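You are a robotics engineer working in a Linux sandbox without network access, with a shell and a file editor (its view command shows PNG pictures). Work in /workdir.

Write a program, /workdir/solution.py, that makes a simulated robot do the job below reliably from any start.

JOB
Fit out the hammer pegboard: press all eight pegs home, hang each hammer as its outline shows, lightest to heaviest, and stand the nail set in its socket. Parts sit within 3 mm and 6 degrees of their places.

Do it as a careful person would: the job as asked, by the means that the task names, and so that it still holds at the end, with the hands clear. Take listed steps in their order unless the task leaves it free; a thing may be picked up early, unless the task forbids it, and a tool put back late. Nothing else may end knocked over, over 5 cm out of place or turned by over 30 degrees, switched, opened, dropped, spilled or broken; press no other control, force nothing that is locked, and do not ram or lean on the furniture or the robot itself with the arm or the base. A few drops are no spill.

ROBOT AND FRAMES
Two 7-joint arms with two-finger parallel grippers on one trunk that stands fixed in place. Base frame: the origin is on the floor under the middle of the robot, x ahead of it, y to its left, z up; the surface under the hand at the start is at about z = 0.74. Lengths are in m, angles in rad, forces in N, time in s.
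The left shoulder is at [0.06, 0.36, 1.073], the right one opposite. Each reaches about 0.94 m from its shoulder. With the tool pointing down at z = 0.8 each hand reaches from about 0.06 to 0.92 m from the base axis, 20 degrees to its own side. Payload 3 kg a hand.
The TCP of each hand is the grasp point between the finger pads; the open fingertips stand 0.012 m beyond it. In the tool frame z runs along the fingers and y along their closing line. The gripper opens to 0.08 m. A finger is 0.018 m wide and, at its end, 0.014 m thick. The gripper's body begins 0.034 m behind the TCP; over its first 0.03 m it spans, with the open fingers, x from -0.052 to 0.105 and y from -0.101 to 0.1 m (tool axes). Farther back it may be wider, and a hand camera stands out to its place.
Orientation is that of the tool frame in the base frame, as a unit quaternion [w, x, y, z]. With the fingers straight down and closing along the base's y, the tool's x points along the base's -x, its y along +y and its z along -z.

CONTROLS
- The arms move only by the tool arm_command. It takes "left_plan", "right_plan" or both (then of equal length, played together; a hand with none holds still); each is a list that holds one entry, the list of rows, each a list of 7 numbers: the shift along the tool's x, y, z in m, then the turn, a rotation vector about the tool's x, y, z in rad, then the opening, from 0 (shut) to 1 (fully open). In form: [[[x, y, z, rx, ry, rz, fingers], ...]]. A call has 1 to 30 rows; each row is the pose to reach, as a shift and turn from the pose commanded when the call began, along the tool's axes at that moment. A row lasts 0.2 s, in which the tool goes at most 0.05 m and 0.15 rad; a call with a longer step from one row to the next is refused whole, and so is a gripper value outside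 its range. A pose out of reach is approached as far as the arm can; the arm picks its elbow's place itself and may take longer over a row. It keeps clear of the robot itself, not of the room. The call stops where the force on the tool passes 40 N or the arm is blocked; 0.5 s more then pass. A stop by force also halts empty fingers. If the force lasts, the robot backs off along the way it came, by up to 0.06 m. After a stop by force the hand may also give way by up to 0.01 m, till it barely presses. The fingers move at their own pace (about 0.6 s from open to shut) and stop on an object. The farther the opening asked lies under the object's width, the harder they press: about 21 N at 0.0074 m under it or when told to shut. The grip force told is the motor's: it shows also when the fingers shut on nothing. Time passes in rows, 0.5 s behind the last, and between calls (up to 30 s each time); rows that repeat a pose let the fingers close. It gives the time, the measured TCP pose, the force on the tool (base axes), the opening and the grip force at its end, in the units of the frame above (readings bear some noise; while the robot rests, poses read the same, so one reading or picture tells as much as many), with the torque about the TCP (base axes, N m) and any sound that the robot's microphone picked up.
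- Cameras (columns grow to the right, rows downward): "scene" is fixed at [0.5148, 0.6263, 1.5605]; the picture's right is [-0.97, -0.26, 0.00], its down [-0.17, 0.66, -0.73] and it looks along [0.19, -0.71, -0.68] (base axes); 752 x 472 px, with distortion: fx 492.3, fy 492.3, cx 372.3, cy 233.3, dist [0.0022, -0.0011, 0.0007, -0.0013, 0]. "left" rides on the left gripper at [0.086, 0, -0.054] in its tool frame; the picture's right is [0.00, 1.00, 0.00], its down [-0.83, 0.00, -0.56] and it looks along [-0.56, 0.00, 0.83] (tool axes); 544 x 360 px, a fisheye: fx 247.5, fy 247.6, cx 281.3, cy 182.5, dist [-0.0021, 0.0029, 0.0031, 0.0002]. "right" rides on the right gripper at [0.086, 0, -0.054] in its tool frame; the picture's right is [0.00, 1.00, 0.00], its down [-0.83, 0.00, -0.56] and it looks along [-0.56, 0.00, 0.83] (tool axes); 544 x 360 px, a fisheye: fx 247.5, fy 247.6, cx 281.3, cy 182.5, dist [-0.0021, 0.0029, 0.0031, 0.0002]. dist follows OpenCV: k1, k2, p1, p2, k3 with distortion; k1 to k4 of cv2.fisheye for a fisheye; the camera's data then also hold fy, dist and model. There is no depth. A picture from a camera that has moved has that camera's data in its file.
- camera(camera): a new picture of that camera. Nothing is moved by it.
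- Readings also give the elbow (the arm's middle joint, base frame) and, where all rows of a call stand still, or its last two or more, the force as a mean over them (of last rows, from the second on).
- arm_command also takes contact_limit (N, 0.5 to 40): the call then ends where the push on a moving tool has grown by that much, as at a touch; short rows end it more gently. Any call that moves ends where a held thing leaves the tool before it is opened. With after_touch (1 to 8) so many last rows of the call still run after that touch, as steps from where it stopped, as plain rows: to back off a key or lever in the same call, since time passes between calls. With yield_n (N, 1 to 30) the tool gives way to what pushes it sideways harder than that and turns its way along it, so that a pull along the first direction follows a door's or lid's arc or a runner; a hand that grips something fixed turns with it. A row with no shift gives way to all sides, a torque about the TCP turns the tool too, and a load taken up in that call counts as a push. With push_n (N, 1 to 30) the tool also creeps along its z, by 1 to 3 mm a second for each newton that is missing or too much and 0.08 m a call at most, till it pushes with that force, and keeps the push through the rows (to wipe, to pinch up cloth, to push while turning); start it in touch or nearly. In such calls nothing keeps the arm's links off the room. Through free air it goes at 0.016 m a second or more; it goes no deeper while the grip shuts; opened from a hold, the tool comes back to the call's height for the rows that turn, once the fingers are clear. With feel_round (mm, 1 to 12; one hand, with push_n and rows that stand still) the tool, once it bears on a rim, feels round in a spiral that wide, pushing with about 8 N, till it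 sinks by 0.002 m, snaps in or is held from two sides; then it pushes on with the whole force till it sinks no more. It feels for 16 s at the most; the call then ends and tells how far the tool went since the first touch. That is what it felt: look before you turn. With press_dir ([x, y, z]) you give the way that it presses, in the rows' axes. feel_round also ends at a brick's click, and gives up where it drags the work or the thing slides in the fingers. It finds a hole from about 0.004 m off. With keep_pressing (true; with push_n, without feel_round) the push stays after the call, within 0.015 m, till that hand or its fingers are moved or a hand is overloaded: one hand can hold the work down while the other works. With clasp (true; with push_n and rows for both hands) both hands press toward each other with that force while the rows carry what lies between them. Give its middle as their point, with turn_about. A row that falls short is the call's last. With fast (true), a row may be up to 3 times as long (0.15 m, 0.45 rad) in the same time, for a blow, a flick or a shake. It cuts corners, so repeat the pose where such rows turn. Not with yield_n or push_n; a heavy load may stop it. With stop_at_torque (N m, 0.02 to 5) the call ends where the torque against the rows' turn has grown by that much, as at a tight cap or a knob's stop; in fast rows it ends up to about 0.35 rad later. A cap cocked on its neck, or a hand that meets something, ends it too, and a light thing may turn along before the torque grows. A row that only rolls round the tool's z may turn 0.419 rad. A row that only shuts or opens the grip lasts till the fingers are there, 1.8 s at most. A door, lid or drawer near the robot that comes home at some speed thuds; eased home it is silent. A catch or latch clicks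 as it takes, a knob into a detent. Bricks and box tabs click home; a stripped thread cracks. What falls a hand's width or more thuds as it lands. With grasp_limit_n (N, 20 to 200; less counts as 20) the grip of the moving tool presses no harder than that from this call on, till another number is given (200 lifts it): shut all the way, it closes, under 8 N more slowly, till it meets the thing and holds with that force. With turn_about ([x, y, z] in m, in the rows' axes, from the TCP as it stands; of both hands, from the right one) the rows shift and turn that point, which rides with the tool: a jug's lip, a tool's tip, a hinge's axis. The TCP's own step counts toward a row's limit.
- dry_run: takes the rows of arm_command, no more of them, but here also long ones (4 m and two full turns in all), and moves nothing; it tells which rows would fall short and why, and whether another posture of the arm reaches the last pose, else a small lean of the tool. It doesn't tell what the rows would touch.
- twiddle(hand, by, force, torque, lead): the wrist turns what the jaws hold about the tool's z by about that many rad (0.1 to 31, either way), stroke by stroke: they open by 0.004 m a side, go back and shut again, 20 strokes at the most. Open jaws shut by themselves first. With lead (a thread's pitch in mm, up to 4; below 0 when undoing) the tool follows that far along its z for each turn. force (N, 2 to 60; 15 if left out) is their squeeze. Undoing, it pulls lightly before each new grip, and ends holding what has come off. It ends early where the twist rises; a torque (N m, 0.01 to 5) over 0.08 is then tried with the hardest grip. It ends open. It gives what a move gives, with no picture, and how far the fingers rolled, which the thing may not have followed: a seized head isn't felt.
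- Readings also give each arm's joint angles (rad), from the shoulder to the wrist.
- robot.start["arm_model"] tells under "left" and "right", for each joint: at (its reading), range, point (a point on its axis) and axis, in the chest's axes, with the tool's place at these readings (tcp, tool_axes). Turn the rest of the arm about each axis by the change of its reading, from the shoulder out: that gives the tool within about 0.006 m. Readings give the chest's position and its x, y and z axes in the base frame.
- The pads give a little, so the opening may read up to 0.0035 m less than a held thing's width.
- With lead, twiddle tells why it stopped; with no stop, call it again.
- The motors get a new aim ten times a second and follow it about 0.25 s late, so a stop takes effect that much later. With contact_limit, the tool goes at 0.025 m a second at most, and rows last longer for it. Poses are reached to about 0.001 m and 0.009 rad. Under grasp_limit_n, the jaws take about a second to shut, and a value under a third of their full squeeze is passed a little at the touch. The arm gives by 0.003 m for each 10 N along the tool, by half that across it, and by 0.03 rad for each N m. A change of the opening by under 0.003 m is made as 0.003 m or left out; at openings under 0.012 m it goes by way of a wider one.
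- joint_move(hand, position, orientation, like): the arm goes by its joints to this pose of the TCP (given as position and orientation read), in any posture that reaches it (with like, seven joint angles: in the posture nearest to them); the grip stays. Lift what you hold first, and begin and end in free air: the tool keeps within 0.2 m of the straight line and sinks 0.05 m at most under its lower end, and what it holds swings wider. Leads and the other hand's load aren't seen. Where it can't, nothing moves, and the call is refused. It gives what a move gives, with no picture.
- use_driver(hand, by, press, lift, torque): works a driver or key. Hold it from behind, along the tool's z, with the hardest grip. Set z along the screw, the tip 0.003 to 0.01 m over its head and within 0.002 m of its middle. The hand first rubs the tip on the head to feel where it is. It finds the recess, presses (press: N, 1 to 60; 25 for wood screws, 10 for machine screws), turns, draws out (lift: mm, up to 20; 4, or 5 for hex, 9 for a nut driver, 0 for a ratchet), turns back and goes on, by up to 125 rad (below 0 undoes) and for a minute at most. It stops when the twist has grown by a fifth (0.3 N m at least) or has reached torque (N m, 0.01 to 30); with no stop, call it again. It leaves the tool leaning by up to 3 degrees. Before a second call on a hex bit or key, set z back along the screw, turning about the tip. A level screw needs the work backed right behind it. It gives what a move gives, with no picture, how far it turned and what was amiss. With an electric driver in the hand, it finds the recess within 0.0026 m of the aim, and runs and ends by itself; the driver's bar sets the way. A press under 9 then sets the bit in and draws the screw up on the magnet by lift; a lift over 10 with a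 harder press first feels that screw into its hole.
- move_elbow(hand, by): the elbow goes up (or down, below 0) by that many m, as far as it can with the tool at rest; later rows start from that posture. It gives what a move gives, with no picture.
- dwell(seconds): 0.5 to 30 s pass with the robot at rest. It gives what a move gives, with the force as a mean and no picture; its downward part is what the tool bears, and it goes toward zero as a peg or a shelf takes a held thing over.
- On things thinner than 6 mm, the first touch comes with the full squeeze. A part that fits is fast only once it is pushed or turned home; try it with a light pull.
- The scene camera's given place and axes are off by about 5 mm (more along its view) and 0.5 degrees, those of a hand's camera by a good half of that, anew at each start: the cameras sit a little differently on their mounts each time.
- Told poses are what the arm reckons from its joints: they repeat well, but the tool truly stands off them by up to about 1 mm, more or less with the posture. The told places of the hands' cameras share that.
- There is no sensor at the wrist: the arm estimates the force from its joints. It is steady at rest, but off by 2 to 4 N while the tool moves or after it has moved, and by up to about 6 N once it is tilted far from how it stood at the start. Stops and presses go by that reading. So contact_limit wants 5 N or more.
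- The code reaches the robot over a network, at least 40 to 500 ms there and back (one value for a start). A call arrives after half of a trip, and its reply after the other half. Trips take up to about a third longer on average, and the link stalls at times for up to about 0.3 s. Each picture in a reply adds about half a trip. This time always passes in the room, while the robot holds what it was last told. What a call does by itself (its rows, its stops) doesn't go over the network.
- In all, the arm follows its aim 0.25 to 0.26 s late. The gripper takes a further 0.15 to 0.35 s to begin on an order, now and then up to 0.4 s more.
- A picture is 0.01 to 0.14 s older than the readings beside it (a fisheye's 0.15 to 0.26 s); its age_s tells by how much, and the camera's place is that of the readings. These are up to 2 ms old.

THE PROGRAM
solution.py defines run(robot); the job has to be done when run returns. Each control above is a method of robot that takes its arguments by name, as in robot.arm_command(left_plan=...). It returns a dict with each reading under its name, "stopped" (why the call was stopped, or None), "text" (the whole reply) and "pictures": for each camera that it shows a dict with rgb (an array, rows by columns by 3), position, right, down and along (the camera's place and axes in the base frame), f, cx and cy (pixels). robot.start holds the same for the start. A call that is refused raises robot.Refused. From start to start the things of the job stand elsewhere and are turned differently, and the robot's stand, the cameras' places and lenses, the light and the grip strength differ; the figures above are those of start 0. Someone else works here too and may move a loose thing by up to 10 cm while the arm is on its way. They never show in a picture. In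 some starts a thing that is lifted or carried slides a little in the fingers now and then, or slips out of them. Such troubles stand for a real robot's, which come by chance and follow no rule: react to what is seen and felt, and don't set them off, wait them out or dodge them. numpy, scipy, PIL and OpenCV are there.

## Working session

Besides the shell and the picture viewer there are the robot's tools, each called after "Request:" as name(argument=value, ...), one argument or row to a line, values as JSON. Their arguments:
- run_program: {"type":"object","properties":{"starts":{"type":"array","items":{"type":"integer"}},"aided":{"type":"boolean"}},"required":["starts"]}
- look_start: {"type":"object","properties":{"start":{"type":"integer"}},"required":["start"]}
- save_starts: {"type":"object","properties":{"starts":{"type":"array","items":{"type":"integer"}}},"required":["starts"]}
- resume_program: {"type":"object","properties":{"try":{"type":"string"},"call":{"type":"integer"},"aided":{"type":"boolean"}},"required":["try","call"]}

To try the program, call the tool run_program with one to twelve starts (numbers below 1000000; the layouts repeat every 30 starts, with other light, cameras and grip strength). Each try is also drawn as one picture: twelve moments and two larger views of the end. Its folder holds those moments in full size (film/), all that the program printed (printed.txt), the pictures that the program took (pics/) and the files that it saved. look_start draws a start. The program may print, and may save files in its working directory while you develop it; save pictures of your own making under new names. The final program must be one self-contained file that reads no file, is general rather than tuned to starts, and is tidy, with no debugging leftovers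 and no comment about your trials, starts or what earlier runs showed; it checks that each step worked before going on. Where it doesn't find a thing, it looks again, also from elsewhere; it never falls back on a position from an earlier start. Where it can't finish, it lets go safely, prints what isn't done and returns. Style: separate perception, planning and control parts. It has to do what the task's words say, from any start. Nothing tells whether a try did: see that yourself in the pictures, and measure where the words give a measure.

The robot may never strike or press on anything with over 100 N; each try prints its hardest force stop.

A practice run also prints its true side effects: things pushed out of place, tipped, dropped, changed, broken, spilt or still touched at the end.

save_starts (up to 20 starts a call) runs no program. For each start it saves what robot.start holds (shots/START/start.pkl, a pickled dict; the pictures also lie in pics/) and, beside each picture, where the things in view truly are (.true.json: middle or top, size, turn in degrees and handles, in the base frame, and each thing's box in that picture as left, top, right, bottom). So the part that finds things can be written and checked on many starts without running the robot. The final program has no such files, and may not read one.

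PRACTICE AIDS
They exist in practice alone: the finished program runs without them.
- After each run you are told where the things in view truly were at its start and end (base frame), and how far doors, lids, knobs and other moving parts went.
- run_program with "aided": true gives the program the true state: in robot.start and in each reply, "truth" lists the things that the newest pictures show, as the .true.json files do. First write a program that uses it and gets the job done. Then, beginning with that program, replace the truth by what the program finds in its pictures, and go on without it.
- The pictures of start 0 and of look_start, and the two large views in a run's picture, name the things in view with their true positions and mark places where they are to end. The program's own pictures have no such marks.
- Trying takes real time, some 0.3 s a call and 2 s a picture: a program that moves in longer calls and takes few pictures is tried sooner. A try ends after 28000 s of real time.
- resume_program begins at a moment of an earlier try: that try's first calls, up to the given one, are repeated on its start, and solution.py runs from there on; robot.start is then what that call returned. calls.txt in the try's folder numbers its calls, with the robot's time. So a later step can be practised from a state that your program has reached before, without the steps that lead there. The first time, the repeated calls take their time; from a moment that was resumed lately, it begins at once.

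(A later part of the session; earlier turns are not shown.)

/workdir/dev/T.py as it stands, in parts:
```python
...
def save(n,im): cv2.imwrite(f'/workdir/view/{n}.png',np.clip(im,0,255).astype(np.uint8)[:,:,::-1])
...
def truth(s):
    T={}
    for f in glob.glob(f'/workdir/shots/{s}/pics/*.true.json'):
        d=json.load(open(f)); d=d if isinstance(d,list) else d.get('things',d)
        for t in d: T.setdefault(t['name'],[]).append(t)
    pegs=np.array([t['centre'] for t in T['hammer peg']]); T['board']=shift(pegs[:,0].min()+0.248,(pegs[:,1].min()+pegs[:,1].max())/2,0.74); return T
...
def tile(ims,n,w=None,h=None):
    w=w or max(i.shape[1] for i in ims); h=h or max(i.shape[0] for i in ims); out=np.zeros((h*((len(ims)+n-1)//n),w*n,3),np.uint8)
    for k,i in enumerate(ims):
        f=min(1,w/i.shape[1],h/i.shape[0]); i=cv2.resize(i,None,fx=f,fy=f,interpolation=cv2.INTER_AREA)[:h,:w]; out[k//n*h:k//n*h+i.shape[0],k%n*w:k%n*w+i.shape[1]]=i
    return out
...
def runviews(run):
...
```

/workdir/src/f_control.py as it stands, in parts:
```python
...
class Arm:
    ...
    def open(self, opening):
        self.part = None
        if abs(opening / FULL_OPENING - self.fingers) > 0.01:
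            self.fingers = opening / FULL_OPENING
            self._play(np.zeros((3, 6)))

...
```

```bash
cd /workdir; cat dev/T.py dev/hook.py dev/mk.sh dev/sb.sh dev/show.sh; ls dev; cat runs/014_start1/printed.txt | tail -60
```

```text
import sys,pickle,json,glob,time
for f in sorted(glob.glob('/workdir/src/[a-z]_*.py')): exec(compile(open(f).read(),f,'exec'))
np.set_printoptions(precision=4,suppress=True,linewidth=200)
def start(s): return pickle.load(open(f'/workdir/shots/{s}/start.pkl','rb'))
def save(n,im): cv2.imwrite(f'/workdir/view/{n}.png',np.clip(im,0,255).astype(np.uint8)[:,:,::-1])
def toolpose(S,h):
    q=S[h+'_orientation']; T=shift(*S[h+'_position']); T[:3,:3]=Rotation.from_quat([q[1],q[2],q[3],q[0]]).as_matrix(); return T
MOUNT0=shift(0.0861,0,-0.0542); MOUNT0[:3,:3]=Rotation.from_matrix(np.array([[0,1,0],[-0.8268,0,-0.5625],[-0.5625,0,0.8268]]).T).as_matrix()
def truth(s):
    T={}
    for f in glob.glob(f'/workdir/shots/{s}/pics/*.true.json'):
        d=json.load(open(f)); d=d if isinstance(d,list) else d.get('things',d)
        for t in d: T.setdefault(t['name'],[]).append(t)
    pegs=np.array([t['centre'] for t in T['hammer peg']]); T['board']=shift(pegs[:,0].min()+0.248,(pegs[:,1].min()+pegs[:,1].max())/2,0.74); return T
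LYING=turn(y=np.pi/2)
def true_pose(kind,t):
    P=kind.shape.points; c=(P.min(0)+P.max(0))/2
    return shift(*t['centre'])@turn(z=np.radians(t['yaw']+90))@LYING@turn(y=np.radians(t['tilt']-90))@shift(*-c)
def overlay(view,items,box=None,k=3,gamma=0.8):
    if box is None:
        uv=np.vstack([view.pixels(placed(p,s.points)) for s,p in items]); box=np.r_[np.maximum(uv.min(0)-12,0),np.minimum(uv.max(0)+12,view.rgb.shape[1::-1])].astype(int)
    im=cv2.resize(view.rgb[box[1]:box[3],box[0]:box[2]],None,fx=k,fy=k,interpolation=cv2.INTER_CUBIC); im=np.ascontiguousarray(255*(np.clip(im,0,255)/255)**gamma).astype(np.uint8)
    for s,p in items:
        _,uv,n,_=silhouette(view,s,p)
        for u in (uv-box[:2]+0.5)*k-0.5: cv2.circle(im,tuple(np.int32(u*8)),6,(0,255,255),-1,cv2.LINE_AA,3)
    return im
def tile(ims,n,w=None,h=None):
    w=w or max(i.shape[1] for i in ims); h=h or max(i.shape[0] for i in ims); out=np.zeros((h*((len(ims)+n-1)//n),w*n,3),np.uint8)
    for k,i in enumerate(ims):
        f=min(1,w/i.shape[1],h/i.shape[0]); i=cv2.resize(i,None,fx=f,fy=f,interpolation=cv2.INTER_AREA)[:h,:w]; out[k//n*h:k//n*h+i.shape[0],k%n*w:k%n*w+i.shape[1]]=i
    return out
def logviews(run,s):
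    S=start(s); M={h:calibrate_mount(S['pictures'][h],MOUNT0) for h in('left','right')}
    out=[]
    for tag,h,p,R,tr in pickle.load(open(f'/workdir/runs/{run}/log.pkl','rb')):
        v=View(p,told_camera_pose(p)) if h=='scene' else hand_view(p,toolpose(R,h),M[h],R[h+'_opening'])
        v.tag,v.hand,v.read,v.truth=tag,h,R,tr; v.tool=None if h=='scene' else toolpose(R,h); out.append(v)
    return out
KINDS=dict(zip(['yellow','green','black','white','nail'],HAMMERS+[NAIL_SET]))
def ortho(v,frame,xr,yr,res,grid=0.01,gamma=0.8):
    # picture: columns along -y, rows along -x of the frame
    xs=np.arange(xr[1],xr[0],-res); ys=np.arange(yr[1],yr[0],-res); X,Y=np.meshgrid(xs,ys,indexing='ij'); P=placed(frame,np.stack([X,Y,0*X],-1))
    vs=v if isinstance(v,list) else [v]
    im=np.mean([cv2.remap(w.rgb,np.float32(w.pixels(P)),None,cv2.INTER_CUBIC) for w in vs],0); im=np.ascontiguousarray(255*(np.clip(im,0,255)/255)**gamma).astype(np.uint8)
    for t in np.arange(np.ceil(yr[0]/grid)*grid,yr[1],grid):
        u=int((yr[1]-t)/res); cv2.line(im,(u,0),(u,6),(0,0,255)); cv2.putText(im,f'{t*1000:.0f}',(u-10,16),0,0.33,(0,0,255))
    for t in np.arange(np.ceil(xr[0]/grid)*grid,xr[1],grid):
        u=int((xr[1]-t)/res); cv2.line(im,(0,u),(6,u),(0,0,255)); cv2.putText(im,f'{t*1000:.0f}',(8,u+3),0,0.33,(0,0,255))
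    return im
def runviews(run):
    import os
    S,L=pickle.load(open(glob.glob(f'/workdir/runs/{run}*/log.pkl')[0],'rb'))
    M={h:calibrate_mount(S['pictures'][h],inv(toolpose(S,h))@told_camera_pose(S['pictures'][h])) for h in('left','right')}
    out={}; R=S
    for i,(n,kw,r) in enumerate(L):
        if 'left_position' in r and n!='camera': R=r
        if n=='camera':
            h=kw['camera']; p=r['pictures'][h]
            v=View(p,told_camera_pose(p)) if h=='scene' else hand_view(p,toolpose(R,h),M[h],R[h+'_opening'])
            v.hand,v.read,v.truth=h,R,r.get('truth'); v.tool=None if h=='scene' else toolpose(R,h); out[i+1]=v
    return S,L,out


# ---------------- dev hook ----------------
import pickle, time, traceback
np.set_printoptions(precision=1, suppress=True, linewidth=200)
LOG = []; STATE = {'truth': None, 't': 0, 'job': None, 'n': 0}
class Spy:
    def __init__(s, r): s.r = r; s.start = r.start; s.Refused = r.Refused
    def __getattr__(s, name):
        def call(**kw):
            rep = getattr(s.r, name)(**kw); STATE['n'] += 1
            if rep.get('truth') and name == 'camera': STATE['truth'] = rep['truth']
            STATE['t'] = rep.get('t', STATE['t'])
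            LOG.append((name, kw, {k: v for k, v in rep.items() if k != 'arm_model'}))
            h = kw.get('hand') or ('left' if 'left_plan' in kw else 'right' if 'right_plan' in kw else None)
            snd = [l for l in rep.get('text', '').split('\n') if 'sound' in l or 'microph' in l or 'heard' in l]
            if h:
                x = {k: v for k, v in kw.items() if k in ('contact_limit', 'push_n', 'feel_round')}
                e = '' if name != 'joint_move' else ' dq %.2f' % np.abs(np.array(kw['like']) - rep[h + '_joint angles']).max()
                print(f"  #{STATE['n']} t={STATE['t']:.0f} {name[:5]} {h[0]} {np.array(rep[h+'_position'])*1000} F{rep[h+'_wrist_force']} o{rep[h+'_opening']*1000:.1f} {x or ''}{e} {(rep['stopped'] or '').split(';')[0].split('hand): ')[-1][:150]} {snd or ''}")
            elif snd: print('  sound', snd)
            return rep
        return call
def truth_pose(kind, near):
    key = {'walnut': 'peg', 'red': 'nail set'}.get(kind.badge, kind.badge)
    P = kind.shape.points; c = (P.min(0) + P.max(0)) / 2; mine = placed(near, c)
    T = [t for t in STATE['truth'] or [] if key in t['name'] and 'board' not in t['name']]
    if not T: return ''
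    t = min(T, key=lambda t: norm(np.array(t['centre']) - mine))
    return f"err {(mine - t['centre'])*1000} truth {np.array(t['centre'])*1000} yaw {t['yaw']} tilt {t['tilt']}"
def wrap(name, show):
    f = globals()[name]
    def g(*a, **k):
        t = time.process_time(); r = f(*a, **k); print(f'{name} {show(r, *a)} ({time.process_time()-t:.1f}s)'); return r
    globals()[name] = g
fs = lambda f: f's={f.support:.2f} v={f.visible:.2f}'
wrap('fit_board', lambda f, *a: f'{fs(f)} {f.pose[:3,3]*1000} yaw {np.degrees(f.pose[1,0]):.2f}')
wrap('search_resting', lambda f, v, sc, p: f'{p.kind.badge} {fs(f)} ' + (truth_pose(p.kind, f.pose) if f.pose is not None else ''))
wrap('fit_held', lambda f, v, tool, k, g: f'{k.badge} {fs(f)} moved {step_between(tool@inv(g)@shift(*g[:3,3]), f.pose@shift(*g[:3,3]))*[1e3,1e3,1e3,57.3,57.3,57.3]} {truth_pose(k, f.pose)}')
wrap('fit_placed', lambda f, v, sc, p, pose: f'{p.kind.badge} {fs(f)} off {step_between(pose, f.pose)*[1e3,1e3,1e3,57.3,57.3,57.3]} {truth_pose(p.kind, f.pose)}')
wrap('plan_fetch', lambda r, *a: r and f'{r[0].side} {r[1].part.kind.badge} cost {r[1].cost:.2f}')
wrap('plan_relay', lambda r, *a: r and f'{r[0].side} cost {r[1].cost:.2f}')
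_update = Job.update
def update(self, views, parts):
    old = [p.pose for p in parts]; _update(self, views, parts)
    print('seen', STATE.pop('fr', ''))
    for k, (part, o) in enumerate(zip(parts, old)):
        d = None if o is None or part.pose is None else step_between(o, part.pose)*[1e3,1e3,1e3,57.3,57.3,57.3]
        if k == 0 or d is None or abs(d).max() > 5: print('update', part.kind.badge, 'LOST' if part.pose is None else 'FOUND' if d is None else d, '' if part.pose is None else truth_pose(part.kind, part.pose))
Job.update = update
_gap = Planner.gap
def gap(self, p):
    g = _gap(self, p)
    if __import__('sys')._getframe(1).f_code.co_name != 'ranked': print(f'gap {g*1000:.1f}')
    return g
Planner.gap = gap
_fr = fit_resting
def fit_resting(views, scene, part, guess, reach):
    f = _fr(views, scene, part, guess, reach)
    if reach == 12: STATE.setdefault('fr', []).append(f'{part.kind.badge[:2]} {f.support:.2f}/{f.visible:.2f}')
    return f
_run = run
def run(robot):
    STATE['truth'] = robot.start.get('truth')
    try: _run(Spy(robot))
    except Exception: traceback.print_exc(file=__import__('sys').stdout)
    pickle.dump((robot.start, LOG), open('log.pkl', 'wb'))
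    print('calls', STATE['n'], 't', STATE['t'], 'cpu', time.process_time())
#!/bin/sh
cd /workdir; cat src/[a-z]_*.py > solution.py
[ "$1" = final ] || cat dev/hook.py >> solution.py
python3 -m py_compile solution.py && wc -l solution.py
#!/bin/sh
# setbacks of runs
for d in /workdir/runs/$1*; do echo "== $d"; awk '/^  #/{n=$1} /^(peg [0-9]|[0-9]+ oz|nail set|last look|finding|clearing|Not done|Done|Traceback|calls)/{print n, $0} /LOST|FOUND|thud|passed its limit|left the/{if(n!="")print n, substr($0,1,170)}' $d/printed.txt | uniq -f1 -c | cut -c5-200; done
#!/bin/sh
awk -v a=$2 -v b=$3 '/^  #/{n=substr($1,2)+0} n>=a&&n<=b' /workdir/runs/$1/printed.txt | cut -c1-${4:-190} | sed "s/  */ /g; s/{'contact_limit': \([0-9.]*\)}/CL\1/; s/the force on the tool changed by as much as was asked/TOUCH/; s/ dq 0.0.//" | uniq
T.py
ba1.py
base.py
boardcams.pkl
cam.py
e1.py
e2.py
e3.py
e4.py
e5.py
e6.py
e7.py
e8.py
ext1.py
ext2.py
ext3.py
hook.py
kin.py
kinb.py
m1.py
m2.py
m3.py
m4.py
mk.sh
mont.py
p1.py
p2.py
p3.py
p4.py
p5.py
p6.py
p7.py
prof.pkl
q1.py
q2.py
q3.py
q4.py
q5.py
q6.py
q7.py
r1.py
s1.py
s2.py
s3.py
sb.sh
show.sh
src_013
startcams.pkl
sweep.py
t1.py
t2.py
  #570 t=1153 arm_c r [ 846.3 -241.6  965.3] F[-3.0, 3.4, -5.9] o19.7 {'contact_limit': 9.0}  
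  #571 t=1155 arm_c r [ 846.4 -241.5  961.5] F[-1.9, 3.3, -4.4] o19.7 {'contact_limit': 7}  
  #572 t=1156 arm_c r [ 846.8 -241.9  958.5] F[-2.5, 2.9, -4.3] o19.7 {'contact_limit': 5}  
  #573 t=1158 arm_c r [ 846.3 -242.1  958.4] F[-1.0, 2.2, -1.1] o42.6   
  #574 t=1161 arm_c r [ 761.2 -241.4  958.6] F[-0.6, 1.8, -0.8] o42.6   
fit_board s=0.91 v=0.13 [869.6 -64.4 739.8] yaw 0.05 (0.1s)
fit_placed white s=0.94 v=0.53 off [ 1.3  0.2  1.1  0.5 -1.9 -0.5] err [2.1 1.  1.9] truth [ 852. -244.  909.] yaw -89.0 tilt 1 (0.1s)
plan_fetch right red cost 1.25 (0.4s)
  #577 t=1165 arm_c r [ 761.2 -241.6  958.4] F[-0.4, 1.8, -0.6] o34.8   
  #578 t=1167 joint r [ 720.8 -290.2  954.1] F[-1.6, 4.7, -0.9] o34.8  dq 0.01  
  #579 t=1169 joint r [ 697.4 -339.7  932.8] F[-2.8, 3.9, -1.0] o34.8  dq 0.01  
  #580 t=1171 joint r [ 697.9 -389.1  887.9] F[-2.3, 0.8, -1.6] o34.8  dq 0.00  
  #581 t=1174 joint r [ 714.2 -437.9  827.9] F[-1.4, -0.3, -1.0] o34.8  dq 0.01  
seen ['re 0.87/1.00']
update red [ 0.   2.6 -0.5  2.2 -0.  -0. ] err [ 0.7 -0.4 -3.3] truth [ 684. -434.  756.] yaw -90.0 tilt 90
gap 3.2
  #584 t=1177 arm_c r [ 719.9 -434.1  793.1] F[-0.1, 0.3, 0.8] o34.8   
  #585 t=1181 arm_c r [ 725.6 -434.   758.2] F[-1.2, 0.2, 2.2] o34.8 {'contact_limit': 9.0}  
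  #586 t=1184 arm_c r [ 725.6 -434.4  758.1] F[-1.9, -1.6, 1.0] o10.4   
  #587 t=1185 arm_c r [ 725.8 -433.6  768.3] F[-0.9, 0.9, -2.1] o10.4   
  #588 t=1186 arm_c r [ 725.4 -433.7  778.4] F[-1.1, 1.3, -1.7] o10.4   
  #589 t=1188 arm_c r [ 725.2 -433.7  838.4] F[-0.6, 0.1, -1.0] o10.4   
  #590 t=1191 joint r [ 704.  -397.8  910.8] F[-2.5, 1.6, -2.4] o10.4  dq 0.02  
  #591 t=1193 joint r [ 703.4 -366.4  951.8] F[-1.6, 2.2, -1.4] o10.4  dq 0.03  
  #592 t=1195 joint r [ 727.1 -334.4  970.6] F[-2.3, 1.3, -1.1] o10.4  dq 0.01  
  #593 t=1197 joint r [ 758.6 -309.2  973.4] F[-0.9, 0.3, -1.7] o10.4  dq 0.02  
  #594 t=1198 arm_c r [ 803.3 -308.7  973.5] F[-3.0, 0.9, 1.2] o10.4   
fit_held red s=0.89 v=0.79 moved [-0.5  0.2 -4.2  0.2 -2.3  0. ] err [ 2.   1.3 -2.3] truth [ 807. -310.  931.] yaw -90.0 tilt 3 (0.0s)
fit_board s=0.87 v=0.12 [871.4 -63.2 741.1] yaw 0.05 (0.1s)
gap 4.7
  #597 t=1201 arm_c r [ 838.1 -307.3  978.5] F[-1.5, -0.1, -0.4] o10.4   
  #598 t=1208 arm_c r [ 837.4 -307.9  921. ] F[-1.1, 1.0, 1.2] o10.4 {'contact_limit': 9.0}  
  #599 t=1210 arm_c r [ 837.4 -307.9  921.1] F[-1.0, 1.1, 1.6] o35.4   
  #600 t=1213 arm_c r [ 767.5 -307.6  921.6] F[0.3, 0.6, -0.2] o35.4   
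fit_board s=0.88 v=0.23 [870.9 -64.3 740.1] yaw -0.41 (0.2s)
fit_placed red s=0.83 v=1.00 off [ 0.2  0.3 -0.9  0.3 -0.2  0.3] err [0.5 0.2 0.2] truth [ 839. -308.  877.] yaw -90.0 tilt 2 (0.0s)
  #603 t=1217 joint r [ 663.1 -355.2  991.2] F[-1.1, 4.0, -0.6] o35.4  dq 0.01  
  #604 t=1219 joint r [ 558.7 -404.1 1060.7] F[0.1, 3.9, -0.4] o35.4  dq 0.05  
  #605 t=1220 joint r [ 453.8 -452.  1130.3] F[0.1, 2.5, -2.3] o35.4  dq 0.02  
  #606 t=1222 joint r [ 349.9 -499.2 1199.8] F[1.1, 0.6, -1.9] o35.4  dq 0.01  
  #607 t=1225 joint l [ 554.   263.9 1158. ] F[1.2, 0.4, 0.8] o42.9  dq 0.01  
  #608 t=1228 joint l [ 727.2   65.2 1122.6] F[0.4, 2.6, -1.1] o42.9  dq 0.01  
fit_board s=0.83 v=0.18 [869.6 -65.5 737.8] yaw -0.42 (0.1s)
fit_placed yellow s=0.98 v=0.71 off [ 1.   0.6 -0.1  0.4  0.2  0.7] err [ 0.6 -0.1 -1.7] truth [857. 139. 917.] yaw -90.0 tilt 0 (0.0s)
fit_board s=0.83 v=0.18 [869.6 -65.5 737.9] yaw -0.42 (0.1s)
fit_placed green s=0.76 v=0.70 off [ 1.4 -1.   4.   2.1  0.4 -1.4] err [0.7 1.6 3.9] truth [854.  23. 903.] yaw -91.0 tilt 4 (0.0s)
  #611 t=1232 joint l [ 538.6  282.5 1161.2] F[0.6, 3.2, -1.6] o42.9  dq 0.01  
  #612 t=1234 joint l [ 349.9  499.7 1199.3] F[-0.3, 3.0, 1.6] o42.9  dq 0.01  
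  #613 t=1237 joint r [ 553.  -335.5 1158.6] F[0.7, 0.7, -1.5] o35.4  dq 0.02  
  #614 t=1239 joint r [ 726.1 -195.9 1122.7] F[-1.6, -0.9, -0.2] o35.4  dq 0.02  
fit_board s=0.92 v=0.22 [869.7 -65.6 738.8] yaw -0.16 (0.1s)
fit_placed black s=0.94 v=0.79 off [ 1.2  0.5  1.  -0.2  0.   0.1] err [-2.3 -0.2 -0.2] truth [ 855. -121.  901.] yaw -89.0 tilt 1 (0.0s)
fit_board s=0.92 v=0.22 [869.7 -65.6 738.8] yaw -0.16 (0.1s)
fit_placed white s=0.92 v=0.80 off [ 1.1  0.1 -0.1  0.3 -0.8 -0.2] err [-1.  -0.6 -0.3] truth [ 852. -244.  909.] yaw -89.0 tilt 1 (0.0s)
fit_board s=0.91 v=0.22 [869.7 -65.6 738.8] yaw -0.17 (0.1s)
fit_placed red s=0.88 v=1.00 off [-0.2 -0.1 -1.9  0.1 -0.  -0.1] err [-0.2 -2.  -2.1] truth [ 839. -308.  877.] yaw -90.0 tilt 2 (0.0s)
  #617 t=1244 joint r [ 538.3 -347.6 1162.1] F[0.0, -0.4, -1.0] o35.4  dq 0.04  
  #618 t=1245 joint r [ 349.8 -500.2 1199.7] F[0.4, 1.0, -1.0] o35.4  dq 0.00  
Done: the pegs, the hammers and the nail set are home.
calls 618 t 1245.4 cpu 101.345071332
```

```bash
cd /workdir; ls runs/014_start1 runs/014_start1/film | head -40; ls start0/pics; cat start0/pics/000_scene.true.json 2>/dev/null | head -c 2500
```

```text
runs/014_start1:
calls.txt
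film
film.png
log.pkl
pics
printed.txt
solution.py

runs/014_start1/film:
00_0s.png
01_50s.png
02_99s.png
03_141s.png
04_202s.png
05_283s.png
06_440s.png
07_606s.png
08_748s.png
09_878s.png
10_1084s.png
11_1246s.png
000_left.json
000_left.png
000_right.json
000_right.png
000_scene.json
000_scene.png
```

View /workdir/start0/pics/000_left.png

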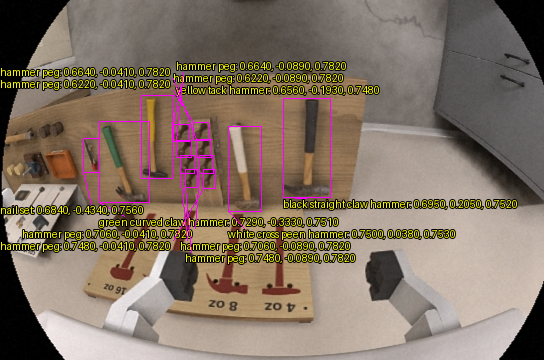

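View /workdir/runs/014_start1/film.png

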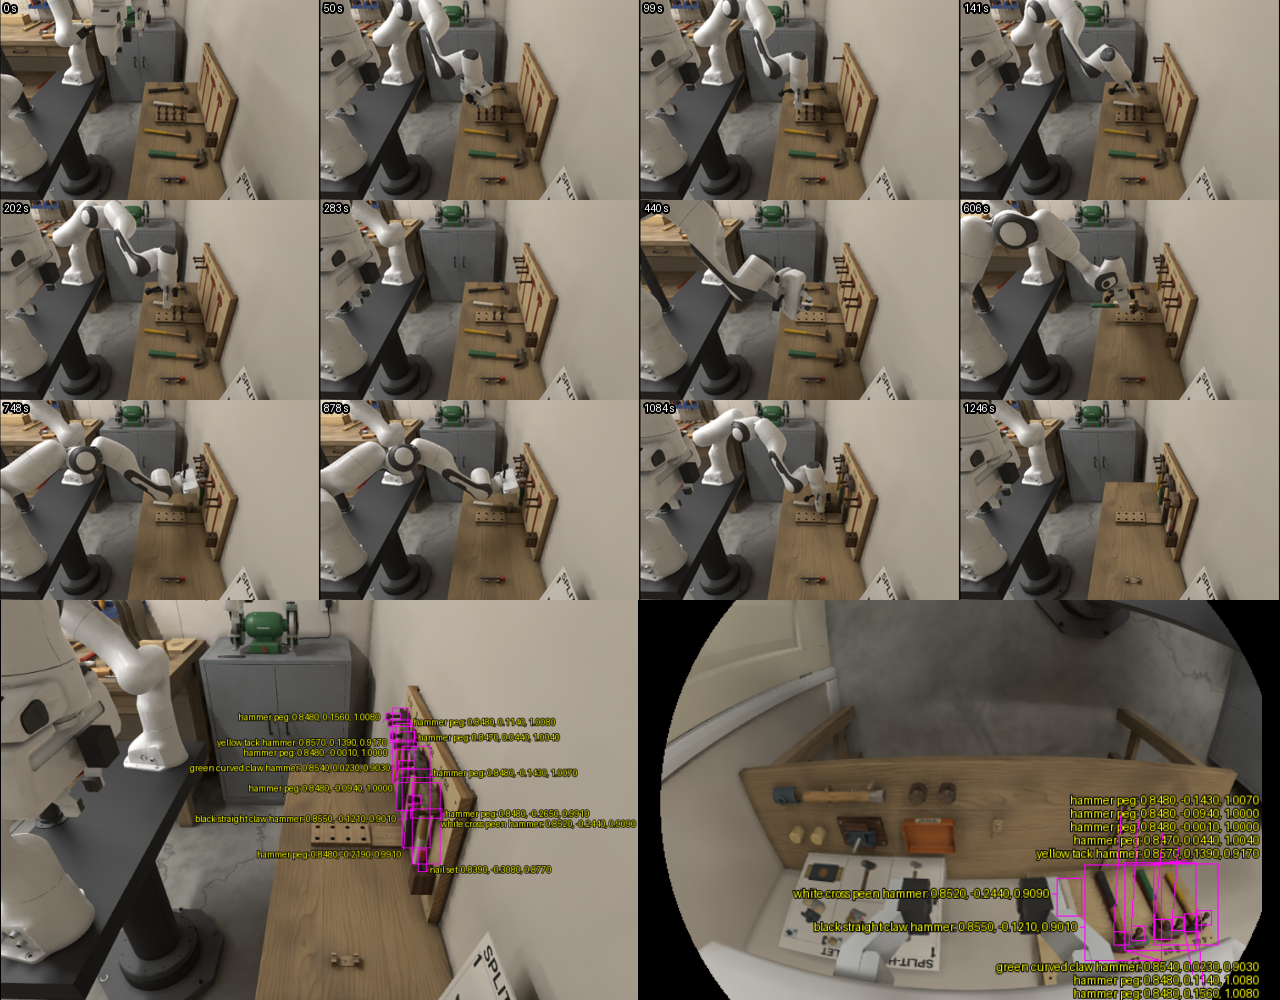

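```bash
cd /workdir; dev/sb.sh 014; cat > /tmp/a.py <<'E'
exec(open('/workdir/dev/T.py').read())
S,L,V=runviews('014_start1')
k=max(V); 
for t in V[k].truth: print(t)
E
python3 /tmp/a.py
```

```text
== /workdir/runs/014_start0
  1 #175 update black LOST 
  1 #205 update black FOUND err [-0.3 -4.   1. ] truth [695. 205. 752.] yaw -90.0 tilt 90
  7 #276 4 oz tack hammer: it doesn't sit right
  1 #400 8 oz curved claw hammer: things lie otherwise than they did
  2 #444 8 oz curved claw hammer: it doesn't sit right
  1 #478 8 oz curved claw hammer: it met a peg on its way in
  1 #490 8 oz curved claw hammer: no way home in that grasp
  2 #511 8 oz curved claw hammer: it doesn't sit right
  1 #540 12 oz straight claw hammer: things lie otherwise than they did
  7 #585 16 oz cross peen hammer: no grasp takes it home
  1 #611 nail set: it doesn't sit right
  7 #637 16 oz cross peen hammer: no grasp takes it home
  1 #653 Not done: 16 oz cross peen hammer.
  1 #653 calls 653 t 1440.6 cpu 870.052359081
== /workdir/runs/014_start1
  2 #257 4 oz tack hammer: it doesn't sit right
  7 #344 8 oz curved claw hammer: it doesn't sit right
  1 #468 update black LOST 
  1 #468 12 oz straight claw hammer: it is not where it was
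  1 #471 update black FOUND err [-1.3 -0.5  1. ] truth [675. 218. 752.] yaw -79.0 tilt 90
  1 #618 Done: the pegs, the hammers and the nail set are home.
  1 #618 calls 618 t 1245.4 cpu 101.345071332
== /workdir/runs/014_start11
  2 #194 update black LOST 
  2 #240 4 oz tack hammer: it doesn't sit right
  1 #284 update black LOST 
  1 #315 update black FOUND err [-0.8 -0.8  1. ] truth [688. 172. 752.] yaw -84.0 tilt 90
  1 #394 16 oz cross peen hammer: things lie otherwise than they did
 13 #394 16 oz cross peen hammer: no grasp takes it home
  1 #448 Not done: 16 oz cross peen hammer.
  1 #448 calls 448 t 872.0 cpu 739.945786441
== /workdir/runs/014_start2
  1 #143 peg 5 from the left: it doesn't sit right
  1 #176 peg 6 from the left: it didn't go into its hole
  7 #253 4 oz tack hammer: no grasp takes it home
  7 #301 8 oz curved claw hammer: it doesn't sit right
  2 #421 12 oz straight claw hammer: things lie otherwise than they did
  1 #491 nail set: things lie otherwise than they did
  6 #491 nail set: no grasp takes it home
  1 #511 4 oz tack hammer: things lie otherwise than they did
  3 #535 4 oz tack hammer: it doesn't sit right
  1 #600 nail set: things lie otherwise than they did
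  6 #600 nail set: no grasp takes it home
  1 #616 Not done: nail set.
  1 #616 calls 616 t 1463.7 cpu 495.933787699
{'name': 'yellow tack hammer', 'centre': [0.857, 0.139, 0.917], 'size': [0.078, 0.018, 0.225], 'yaw': -90.0, 'tilt': 0, 'foot_top_z': [0.805, 1.03]}
{'name': 'green curved claw hammer', 'centre': [0.854, 0.023, 0.903], 'size': [0.096, 0.023, 0.25], 'yaw': -91.0, 'tilt': 4, 'foot_top_z': [0.775, 1.031]}
{'name': 'black straight claw hammer', 'centre': [0.855, -0.121, 0.901], 'size': [0.124, 0.026, 0.258], 'yaw': -89.0, 'tilt': 1, 'foot_top_z': [0.771, 1.03]}
{'name': 'white cross peen hammer', 'centre': [0.852, -0.244, 0.909], 'size': [0.07, 0.032, 0.24], 'yaw': -89.0, 'tilt': 1, 'foot_top_z': [0.789, 1.029]}
{'name': 'nail set', 'centre': [0.839, -0.308, 0.877], 'size': [0.011, 0.011, 0.104], 'yaw': -90.0, 'tilt': 2, 'foot_top_z': [0.825, 0.929]}
{'name': 'hammer peg', 'centre': [0.848, 0.114, 1.008], 'size': [0.018, 0.018, 0.072], 'yaw': -51.0, 'tilt': 90, 'foot_top_z': [0.999, 1.017]}
{'name': 'hammer peg', 'centre': [0.848, 0.156, 1.008], 'size': [0.018, 0.018, 0.072], 'yaw': -90.0, 'tilt': 90, 'foot_top_z': [0.996, 1.019]}
{'name': 'hammer peg', 'centre': [0.847, 0.044, 1.004], 'size': [0.018, 0.018, 0.072], 'yaw': 91.0, 'tilt': 93, 'foot_top_z': [0.991, 1.017]}
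{'name': 'hammer peg', 'centre': [0.848, -0.001, 1.0], 'size': [0.018, 0.018, 0.072], 'yaw': 85.0, 'tilt': 93, 'foot_top_z': [0.986, 1.014]}
{'name': 'hammer peg', 'centre': [0.848, -0.094, 1.0], 'size': [0.018, 0.018, 0.072], 'yaw': 85.0, 'tilt': 91, 'foot_top_z': [0.988, 1.012]}
{'name': 'hammer peg', 'centre': [0.848, -0.143, 1.007], 'size': [0.018, 0.018, 0.072], 'yaw': 90.0, 'tilt': 90, 'foot_top_z': [0.995, 1.02]}
{'name': 'hammer peg', 'centre': [0.848, -0.265, 0.991], 'size': [0.018, 0.018, 0.072], 'yaw': -88.0, 'tilt': 91, 'foot_top_z': [0.978, 1.004]}
{'name': 'hammer peg', 'centre': [0.848, -0.219, 0.991], 'size': [0.018, 0.018, 0.072], 'yaw': -90.0, 'tilt': 91, 'foot_top_z': [0.979, 1.003]}
```

```bash
cd /workdir; for r in 014_start0 014_start1 014_start2 014_start11 013_start3; do echo == $r; awk '/^  #/{n=substr($1,2)+0} /^fit_held (yellow|green|black|white)/{print n+2, $0}' runs/$r/printed.txt | sed 's/  */ /g' | cut -c1-150; done
```

```text
== 014_start0
245 fit_held yellow s=0.93 v=0.26 moved [ 0.2 0.1 -0.1 -0.4 0. 0.4] err [ 0.2 0.6 -0.1] truth [616. -62. 829.] yaw -90.0 tilt 90 (0.1s)
270 fit_held yellow s=0.83 v=0.43 moved [-0.4 -0.1 -0.8 -0.2 -1.9 0.2] err [ 0.3 -0.1 0.9] truth [775. 139. 925.] yaw -90.0 tilt 1 (0.1s)
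289 fit_held yellow s=0.83 v=0.44 moved [-0.3 -0.1 0.4 0. -1.5 -0. ] err [1.7 0.2 1. ] truth [774. 138. 926.] yaw -90.0 tilt 0 (0.1s)
308 fit_held yellow s=0.83 v=0.45 moved [-0.4 -0.1 1. -0. -2.2 0.2] err [ 1.6 -0.2 0.8] truth [773. 139. 927.] yaw -90.0 tilt 0 (0.0s)
327 fit_held yellow s=0.85 v=0.44 moved [-0.4 -0.1 0.6 0.1 -2. -0. ] err [ 3. -0.4 0.6] truth [773. 139. 927.] yaw -90.0 tilt 0 (0.0s)
346 fit_held yellow s=0.83 v=0.44 moved [-0.5 -0.1 0.3 -0.2 -1.9 0.4] err [2.4 0.1 1.1] truth [773. 138. 926.] yaw -89.0 tilt 1 (0.0s)
365 fit_held yellow s=0.84 v=0.44 moved [-0.2 -0.1 0.3 -0.2 -1.5 0.3] err [1.6 0.6 1. ] truth [774. 138. 926.] yaw -89.0 tilt 1 (0.0s)
384 fit_held yellow s=0.84 v=0.44 moved [-0.5 -0.1 0.3 -0.1 -1.6 0.2] err [2. 0.4 1.1] truth [773. 138. 926.] yaw -89.0 tilt 1 (0.1s)
416 fit_held green s=0.85 v=0.24 moved [ 1. -0. 0.1 -0.2 0.7 0.5] err [ 0.2 1.6 -0.8] truth [603. -67. 832.] yaw -90.0 tilt 91 (0.1s)
438 fit_held green s=0.62 v=0.56 moved [-1.2 -0.2 -0. 0. 3.4 -0.5] err [-4.2 2.6 0.1] truth [772. 19. 924.] yaw -90.0 tilt 1 (4.2s)
457 fit_held green s=0.60 v=0.58 moved [-1.5 -0.7 -0.3 -0.2 1. 0.5] err [-1.9 3.4 -0.2] truth [772. 18. 924.] yaw -90.0 tilt 1 (4.6s)
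476 fit_held green s=0.68 v=0.57 moved [-2.5 -0.7 -7. -0.1 2. 0.5] err [-3.4 3.4 0.1] truth [771. 18. 917.] yaw -90.0 tilt 1 (3.9s)
486 fit_held green s=0.70 v=0.55 moved [-1.5 -0.2 0.2 -0. 2.7 1.1] err [0.2 1.7 7.8] truth [603. -67. 828.] yaw -89.0 tilt 88 (3.8s)
505 fit_held green s=0.60 v=0.56 moved [-1.4 -0.2 0.1 -0. 3.6 -0.3] err [-4.8 3.2 0.3] truth [772. 18. 923.] yaw -90.0 tilt 1 (4.3s)
524 fit_held green s=0.58 v=0.57 moved [-2.4 -0.3 0.7 -0.2 2.3 -0.3] err [-3.7 3.2 -0.3] truth [771. 18. 925.] yaw -90.0 tilt 1 (3.8s)
554 fit_held black s=0.63 v=0.55 moved [ 1.1 -0.1 0.7 -0.1 -2.1 -0.7] err [0.6 0.7 4.4] truth [600. -67. 825.] yaw -89.0 tilt 88 (3.7s)
579 fit_held black s=0.57 v=0.49 moved [-1. 0.1 2.6 -0.2 16.5 -1. ] err [-2.2 3.3 0.7] truth [ 756. -122. 924.] yaw -90.0 tilt 16 (3.8s)
== 014_start1
251 fit_held yellow s=0.80 v=0.44 moved [ 0.6 -0.2 0.2 0.1 -0.7 -0.2] err [ 0.5 -0.2 0.3] truth [777. 138. 926.] yaw -90.0 tilt 0 (0.0s)
270 fit_held yellow s=0.87 v=0.45 moved [ 1. 0.1 -1.1 -0.2 -3. 0.5] err [7. 0.4 0.6] truth [773. 138. 925.] yaw -90.0 tilt 1 (0.0s)
289 fit_held yellow s=0.86 v=0.45 moved [ 1.1 0.1 -1.1 -0.1 -3.6 0.4] err [8.3 1.3 1. ] truth [772. 137. 925.] yaw -90.0 tilt 1 (0.1s)
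316 fit_held green s=0.75 v=0.23 moved [ 1. 0.4 -0.2 -0.4 1.7 0.2] err [-1.1 1.7 1.2] truth [605. -66. 831.] yaw -90.0 tilt 92 (0.1s)
338 fit_held green s=0.65 v=0.55 moved [-2.2 -0.4 -0.8 0.1 1.8 0. ] err [-5.9 0.6 1.1] truth [775. 21. 922.] yaw -91.0 tilt 1 (4.3s)
357 fit_held green s=0.61 v=0.55 moved [-2.6 -0.5 0.3 0.2 1.1 -0.8] err [-2.4 1.4 1.3] truth [772. 20. 923.] yaw -91.0 tilt 1 (3.6s)
376 fit_held green s=0.63 v=0.56 moved [-2.8 -0.5 0.4 -0. 1.4 0.1] err [-2.8 1.9 1.2] truth [772. 19. 923.] yaw -90.0 tilt 1 (3.6s)
395 fit_held green s=0.65 v=0.55 moved [-3.3 -0.3 0.1 -0.2 1.1 -0.7] err [-5.4 1.7 1.2] truth [775. 20. 923.] yaw -92.0 tilt 2 (3.7s)
414 fit_held green s=0.66 v=0.56 moved [-2.7 -0.4 0.2 0.2 1.4 -0.7] err [-5.1 1.8 0.9] truth [775. 20. 923.] yaw -92.0 tilt 1 (3.8s)
433 fit_held green s=0.66 v=0.55 moved [-3.3 -0.6 -0.2 0.1 1.5 -0.5] err [-4.3 1.3 1. ] truth [773. 20. 923.] yaw -92.0 tilt 1 (4.0s)
452 fit_held green s=0.61 v=0.56 moved [-3.5 -0.4 -0.1 -0.2 1.4 -0.5] err [-3. 1.7 0.7] truth [772. 19. 923.] yaw -91.0 tilt 1 (4.8s)
489 fit_held black s=0.70 v=0.26 moved [ 1.7 0.3 0.7 -0. 0.6 0.8] err [-1.2 1.8 1. ] truth [602. -68. 831.] yaw -89.0 tilt 90 (3.1s)
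514 fit_held black s=0.63 v=0.54 moved [-1.1 -0. 0.5 -0.1 5.2 -0.4] err [-3.6 2. 1. ] truth [ 768. -121. 920.] yaw -90.0 tilt 4 (4.0s)
542 fit_held white s=0.96 v=0.20 moved [ 1.7 0.3 -2. -0.1 -0.5 -0.3] err [-4.6 0.9 0.3] truth [612. -67. 833.] yaw -89.0 tilt 89 (0.1s)
568 fit_held white s=0.87 v=0.39 moved [ 1.1 -0.2 0.5 -0.1 11.4 -0.4] err [-3.8 0.2 1. ] truth [ 762. -245. 917.] yaw -90.0 tilt 10 (0.0s)
== 014_start2
270 fit_held green s=0.87 v=0.23 moved [ 0.9 0.2 -3.4 -0.1 -0.1 1. ] err [-3. 1.4 -1.1] truth [604. -16. 831.] yaw -89.0 tilt 90 (0.1s)
295 fit_held green s=0.61 v=0.55 moved [-1.4 -0. 0.6 0.3 1.5 -1.1] err [-5.1 -0. 0.8] truth [775. 73. 924.] yaw -90.0 tilt 1 (3.8s)
314 fit_held green s=0.66 v=0.55 moved [-1.8 -0.4 0. 0.3 2.2 -0.4] err [-5.8 -0.2 0.9] truth [775. 72. 923.] yaw -91.0 tilt 1 (3.9s)
333 fit_held green s=0.64 v=0.55 moved [-3.2 -0.5 0.5 0.3 2.4 -0.8] err [-5.3 0.1 0.5] truth [773. 72. 924.] yaw -93.0 tilt 1 (4.4s)
352 fit_held green s=0.68 v=0.54 moved [-2.6 -0.5 0.8 0.2 3.9 -0.7] err [-6.9 -0.3 0.6] truth [774. 73. 924.] yaw -93.0 tilt 1 (3.6s)
371 fit_held green s=0.67 v=0.54 moved [-3. -0.4 0.5 0.2 4.1 -1.2] err [-8.2 0.4 0.7] truth [774. 72. 924.] yaw -94.0 tilt 1 (3.7s)
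390 fit_held green s=0.65 v=0.54 moved [-3. -0.5 1. 0.2 3.5 -1.1] err [-6.2 -0.1 1.1] truth [773. 72. 924.] yaw -94.0 tilt 1 (3.9s)
409 fit_held green s=0.65 v=0.54 moved [-3.3 -0.6 0.3 0.1 3.2 -0.9] err [-5.7 -0.4 1.3] truth [772. 72. 922.] yaw -94.0 tilt 1 (4.0s)
446 fit_held black s=0.59 v=0.49 moved [-1.4 0.1 1.9 -0.2 13.4 -1.4] err [0.4 0.7 0.6] truth [757. -69. 923.] yaw -90.0 tilt 14 (3.6s)
478 fit_held white s=0.82 v=0.43 moved [-0.5 -0.2 0.1 0. 10.2 -0.9] err [ 1.7 0.1 -1.5] truth [ 758. -194. 921.] yaw -89.0 tilt 12 (0.1s)
529 fit_held yellow s=0.86 v=0.38 moved [ 0.6 -0. -0.6 -0.1 9.7 0.4] err [-13.4 -0.4 2.3] truth [780. 189. 923.] yaw -86.0 tilt 2 (0.1s)
548 fit_held yellow s=0.66 v=0.44 moved [-1. -0. -1.6 -0.2 -3. -0.4] err [ 2.8 -0.9 0.7] truth [774. 190. 925.] yaw -102.0 tilt 1 (3.4s)
567 fit_held yellow s=0.66 v=0.44 moved [-0.7 0.1 -2.1 -0.3 -3.8 -0.2] err [ 4.1 -0.1 1.2] truth [773. 189. 924.] yaw -101.0 tilt 0 (3.6s)
586 fit_held yellow s=0.66 v=0.41 moved [-1.5 0.4 -0.1 -0.4 3.9 -0.9] err [-2.8 -0.5 1.2] truth [773. 190. 925.] yaw -101.0 tilt 0 (3.6s)
== 014_start11
234 fit_held yellow s=0.76 v=0.44 moved [ 0.5 0. -1.1 0. 4.7 -0.7] err [-6.4 0.5 2.9] truth [777. 88. 922.] yaw -91.0 tilt 3 (0.0s)
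253 fit_held yellow s=0.81 v=0.47 moved [ 0.4 -0. 1.9 0. 0.7 -0.2] err [-3.6 0.8 1.9] truth [777. 88. 926.] yaw -90.0 tilt 0 (0.0s)
272 fit_held yellow s=0.83 v=0.49 moved [ 1.3 0.3 1.2 -0. -0.9 0.1] err [1.2 0.9 1.3] truth [775. 88. 926.] yaw -90.0 tilt 0 (0.0s)
300 fit_held green s=0.61 v=0.53 moved [-1.9 -0.8 -0.2 0.2 1.5 0.1] err [-2. 1.7 1.5] truth [771. -30. 921.] yaw -90.0 tilt 1 (4.5s)
330 fit_held black s=0.78 v=0.24 moved [ 0.6 0.1 -3.8 -0.1 -0.5 0.3] err [-5.6 1.3 1. ] truth [ 601. -118. 831.] yaw -89.0 tilt 89 (0.4s)
355 fit_held black s=0.56 v=0.49 moved [-1.8 0.2 2.7 -0.1 15.4 -1.5] err [-1.8 1.8 1.4] truth [ 756. -170. 924.] yaw -90.0 tilt 15 (3.6s)
383 fit_held white s=0.48 v=0.20 moved [ 3.3 0.1 26.5 0.3 6.9 0.5] err [23.9 0.3 -2.9] truth [ 611. -117. 842.] yaw -90.0 tilt 97 (2.0s)
== 013_start3
245 fit_held yellow s=0.82 v=0.44 moved [-0.9 -0. -1.5 -0. -1.7 -0.1] err [1.6 0.6 0.3] truth [775. 188. 923.] yaw -90.0 tilt 1 (0.1s)
273 fit_held green s=0.89 v=0.23 moved [ 0.5 0.1 -1. -0.5 0.6 1. ] err [-1.2 2. 0.2] truth [605. -17. 830.] yaw -89.0 tilt 90 (0.1s)
298 fit_held green s=0.62 v=0.56 moved [-3.4 -0.4 -0.2 0.3 2.2 0.1] err [-5.5 1.1 -0.1] truth [774. 71. 921.] yaw -90.0 tilt 1 (0.7s)
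323 fit_held black s=0.59 v=0.51 moved [-3.7 0.1 -0.5 0.2 4.9 -0.3] err [-2.3 0.8 0.4] truth [766. -69. 917.] yaw -89.0 tilt 5 (0.5s)
353 fit_held white s=0.79 v=0.44 moved [ 4.2 -0.1 0.6 -0.2 4.5 0.1] err [10.8 1.1 -1.4] truth [ 759. -195. 918.] yaw -87.0 tilt 11 (0.3s)
```

```bash
cd /workdir; cat > /tmp/a.py <<'E'
exec(open('/workdir/dev/T.py').read())
S,L,V=runviews('014_start1')
ims=[]
for n in (251,338,514,568):
    v=V[n]; ims.append(cv2.resize(255*(np.clip(v.rgb,0,255)/255)**0.7,None,fx=1.6,fy=1.6,interpolation=cv2.INTER_CUBIC))
save('held',tile(ims,2))
E
python3 /tmp/a.py
```

```text
(no output)
```

View /workdir/view/held.png

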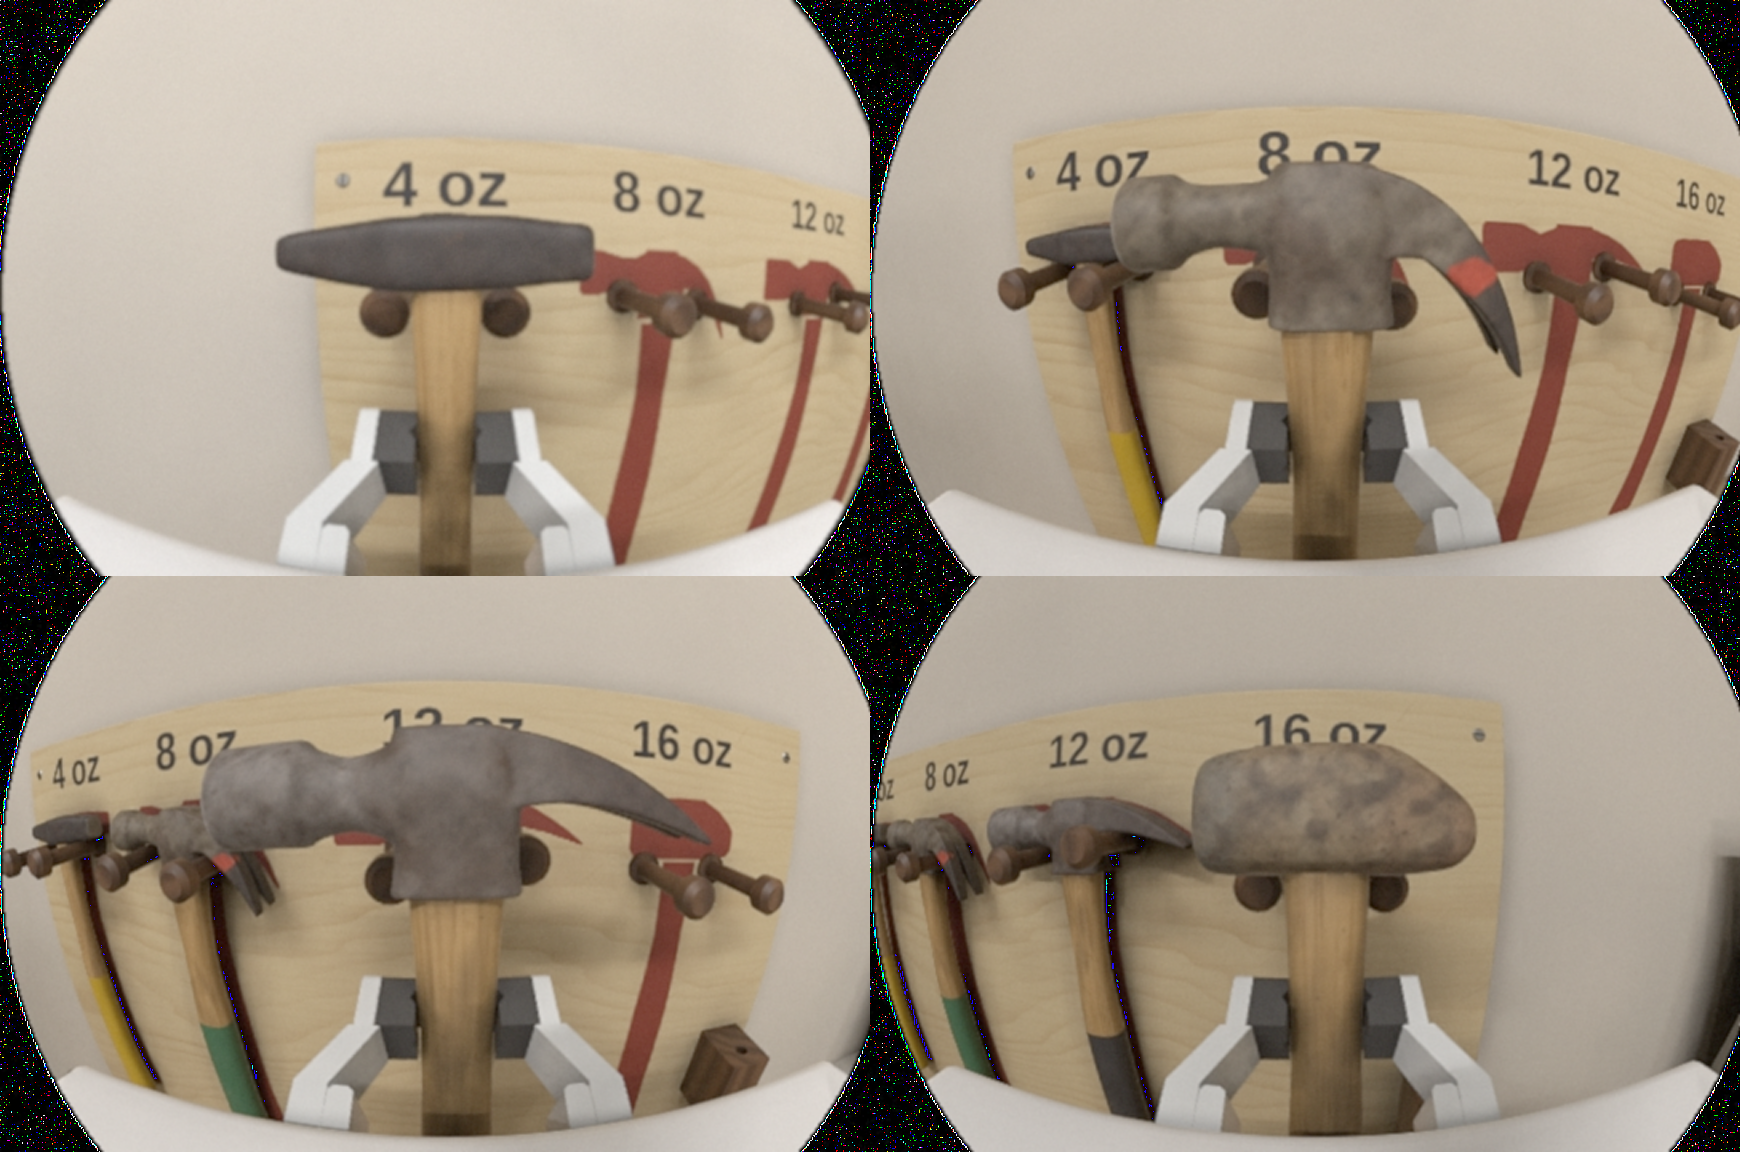

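```bash
cd /workdir; cat > /tmp/a.py <<'E'
exec(open('/workdir/dev/T.py').read())
import sys
for run in ['013_start3','014_start0','014_start1','014_start2','014_start11']:
    S,L,V=runviews(run); B=truth(int(run.split('start')[1]))['board']
    print('==',run,B[:3,3])
    for key in ['yellow','green','black','white']:
        last=None; out=[]
        for n,v in V.items():
            for t in v.truth or []:
                if key in t['name'] and t['tilt']<30 and t['centre'][0]>B[0,3]-0.045:
                    c=tuple(np.round((np.array(t['centre'])-B[:3,3])*1000).astype(int))+(int(t['yaw']),t['tilt'])
                    if c!=last: out.append(f"#{n}:{c[0]},{c[1]},{c[2]}/{c[3]}/{c[4]}")
                    last=c
        print(key,' '.join(out))
E
python3 /tmp/a.py
```

```text
== 013_start3 [ 0.87  -0.015  0.74 ]
yellow #253:-12,202,177/-90/0
green #306:-13,88,164/-92/2
black #331:-13,-57,160/-89/1
white #361:-19,-179,169/-87/1
== 014_start0 [ 0.87  -0.065  0.74 ]
yellow #278:-12,203,177/-90/0 #297:-13,203,177/-89/0 #316:-13,203,177/-90/0 #335:-13,204,177/-89/0
green #446:-13,86,165/-90/1 #465:-13,85,164/-90/1 #513:-12,85,164/-91/1 #532:-13,85,164/-90/1
black #587:-16,-57,160/-89/1
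white 
== 014_start1 [ 0.87  -0.065  0.74 ]
yellow #259:-11,203,177/-89/0 #278:-13,203,177/-90/0 #297:-13,204,177/-90/0
green #346:-12,86,164/-90/1 #365:-12,85,164/-90/1 #384:-16,90,163/-91/4 #403:-14,89,163/-92/4 #422:-13,87,163/-91/2 #441:-13,86,164/-91/1 #460:-16,88,163/-91/4
black #522:-15,-56,161/-89/1
white #576:-18,-179,169/-89/1
== 014_start2 [ 0.87  -0.015  0.74 ]
yellow #537:-17,206,177/-103/1 #556:-12,202,177/-101/1 #575:-13,202,177/-101/1 #594:-15,202,177/-100/1
green #303:-14,87,164/-89/2 #322:-13,89,164/-91/2 #341:-13,89,164/-92/2 #360:-13,90,164/-93/4 #379:-13,88,164/-93/2 #398:-14,87,164/-93/2 #417:-14,87,164/-93/1
black #454:-17,-57,160/-89/1
white #486:-17,-179,169/-89/1
== 014_start11 [ 0.87  -0.115  0.74 ]
yellow #242:-10,205,177/-90/0 #261:-12,203,177/-90/0 #280:-14,203,177/-90/0
green #308:-13,86,165/-90/1
black #363:-15,-56,161/-89/1
white 
```

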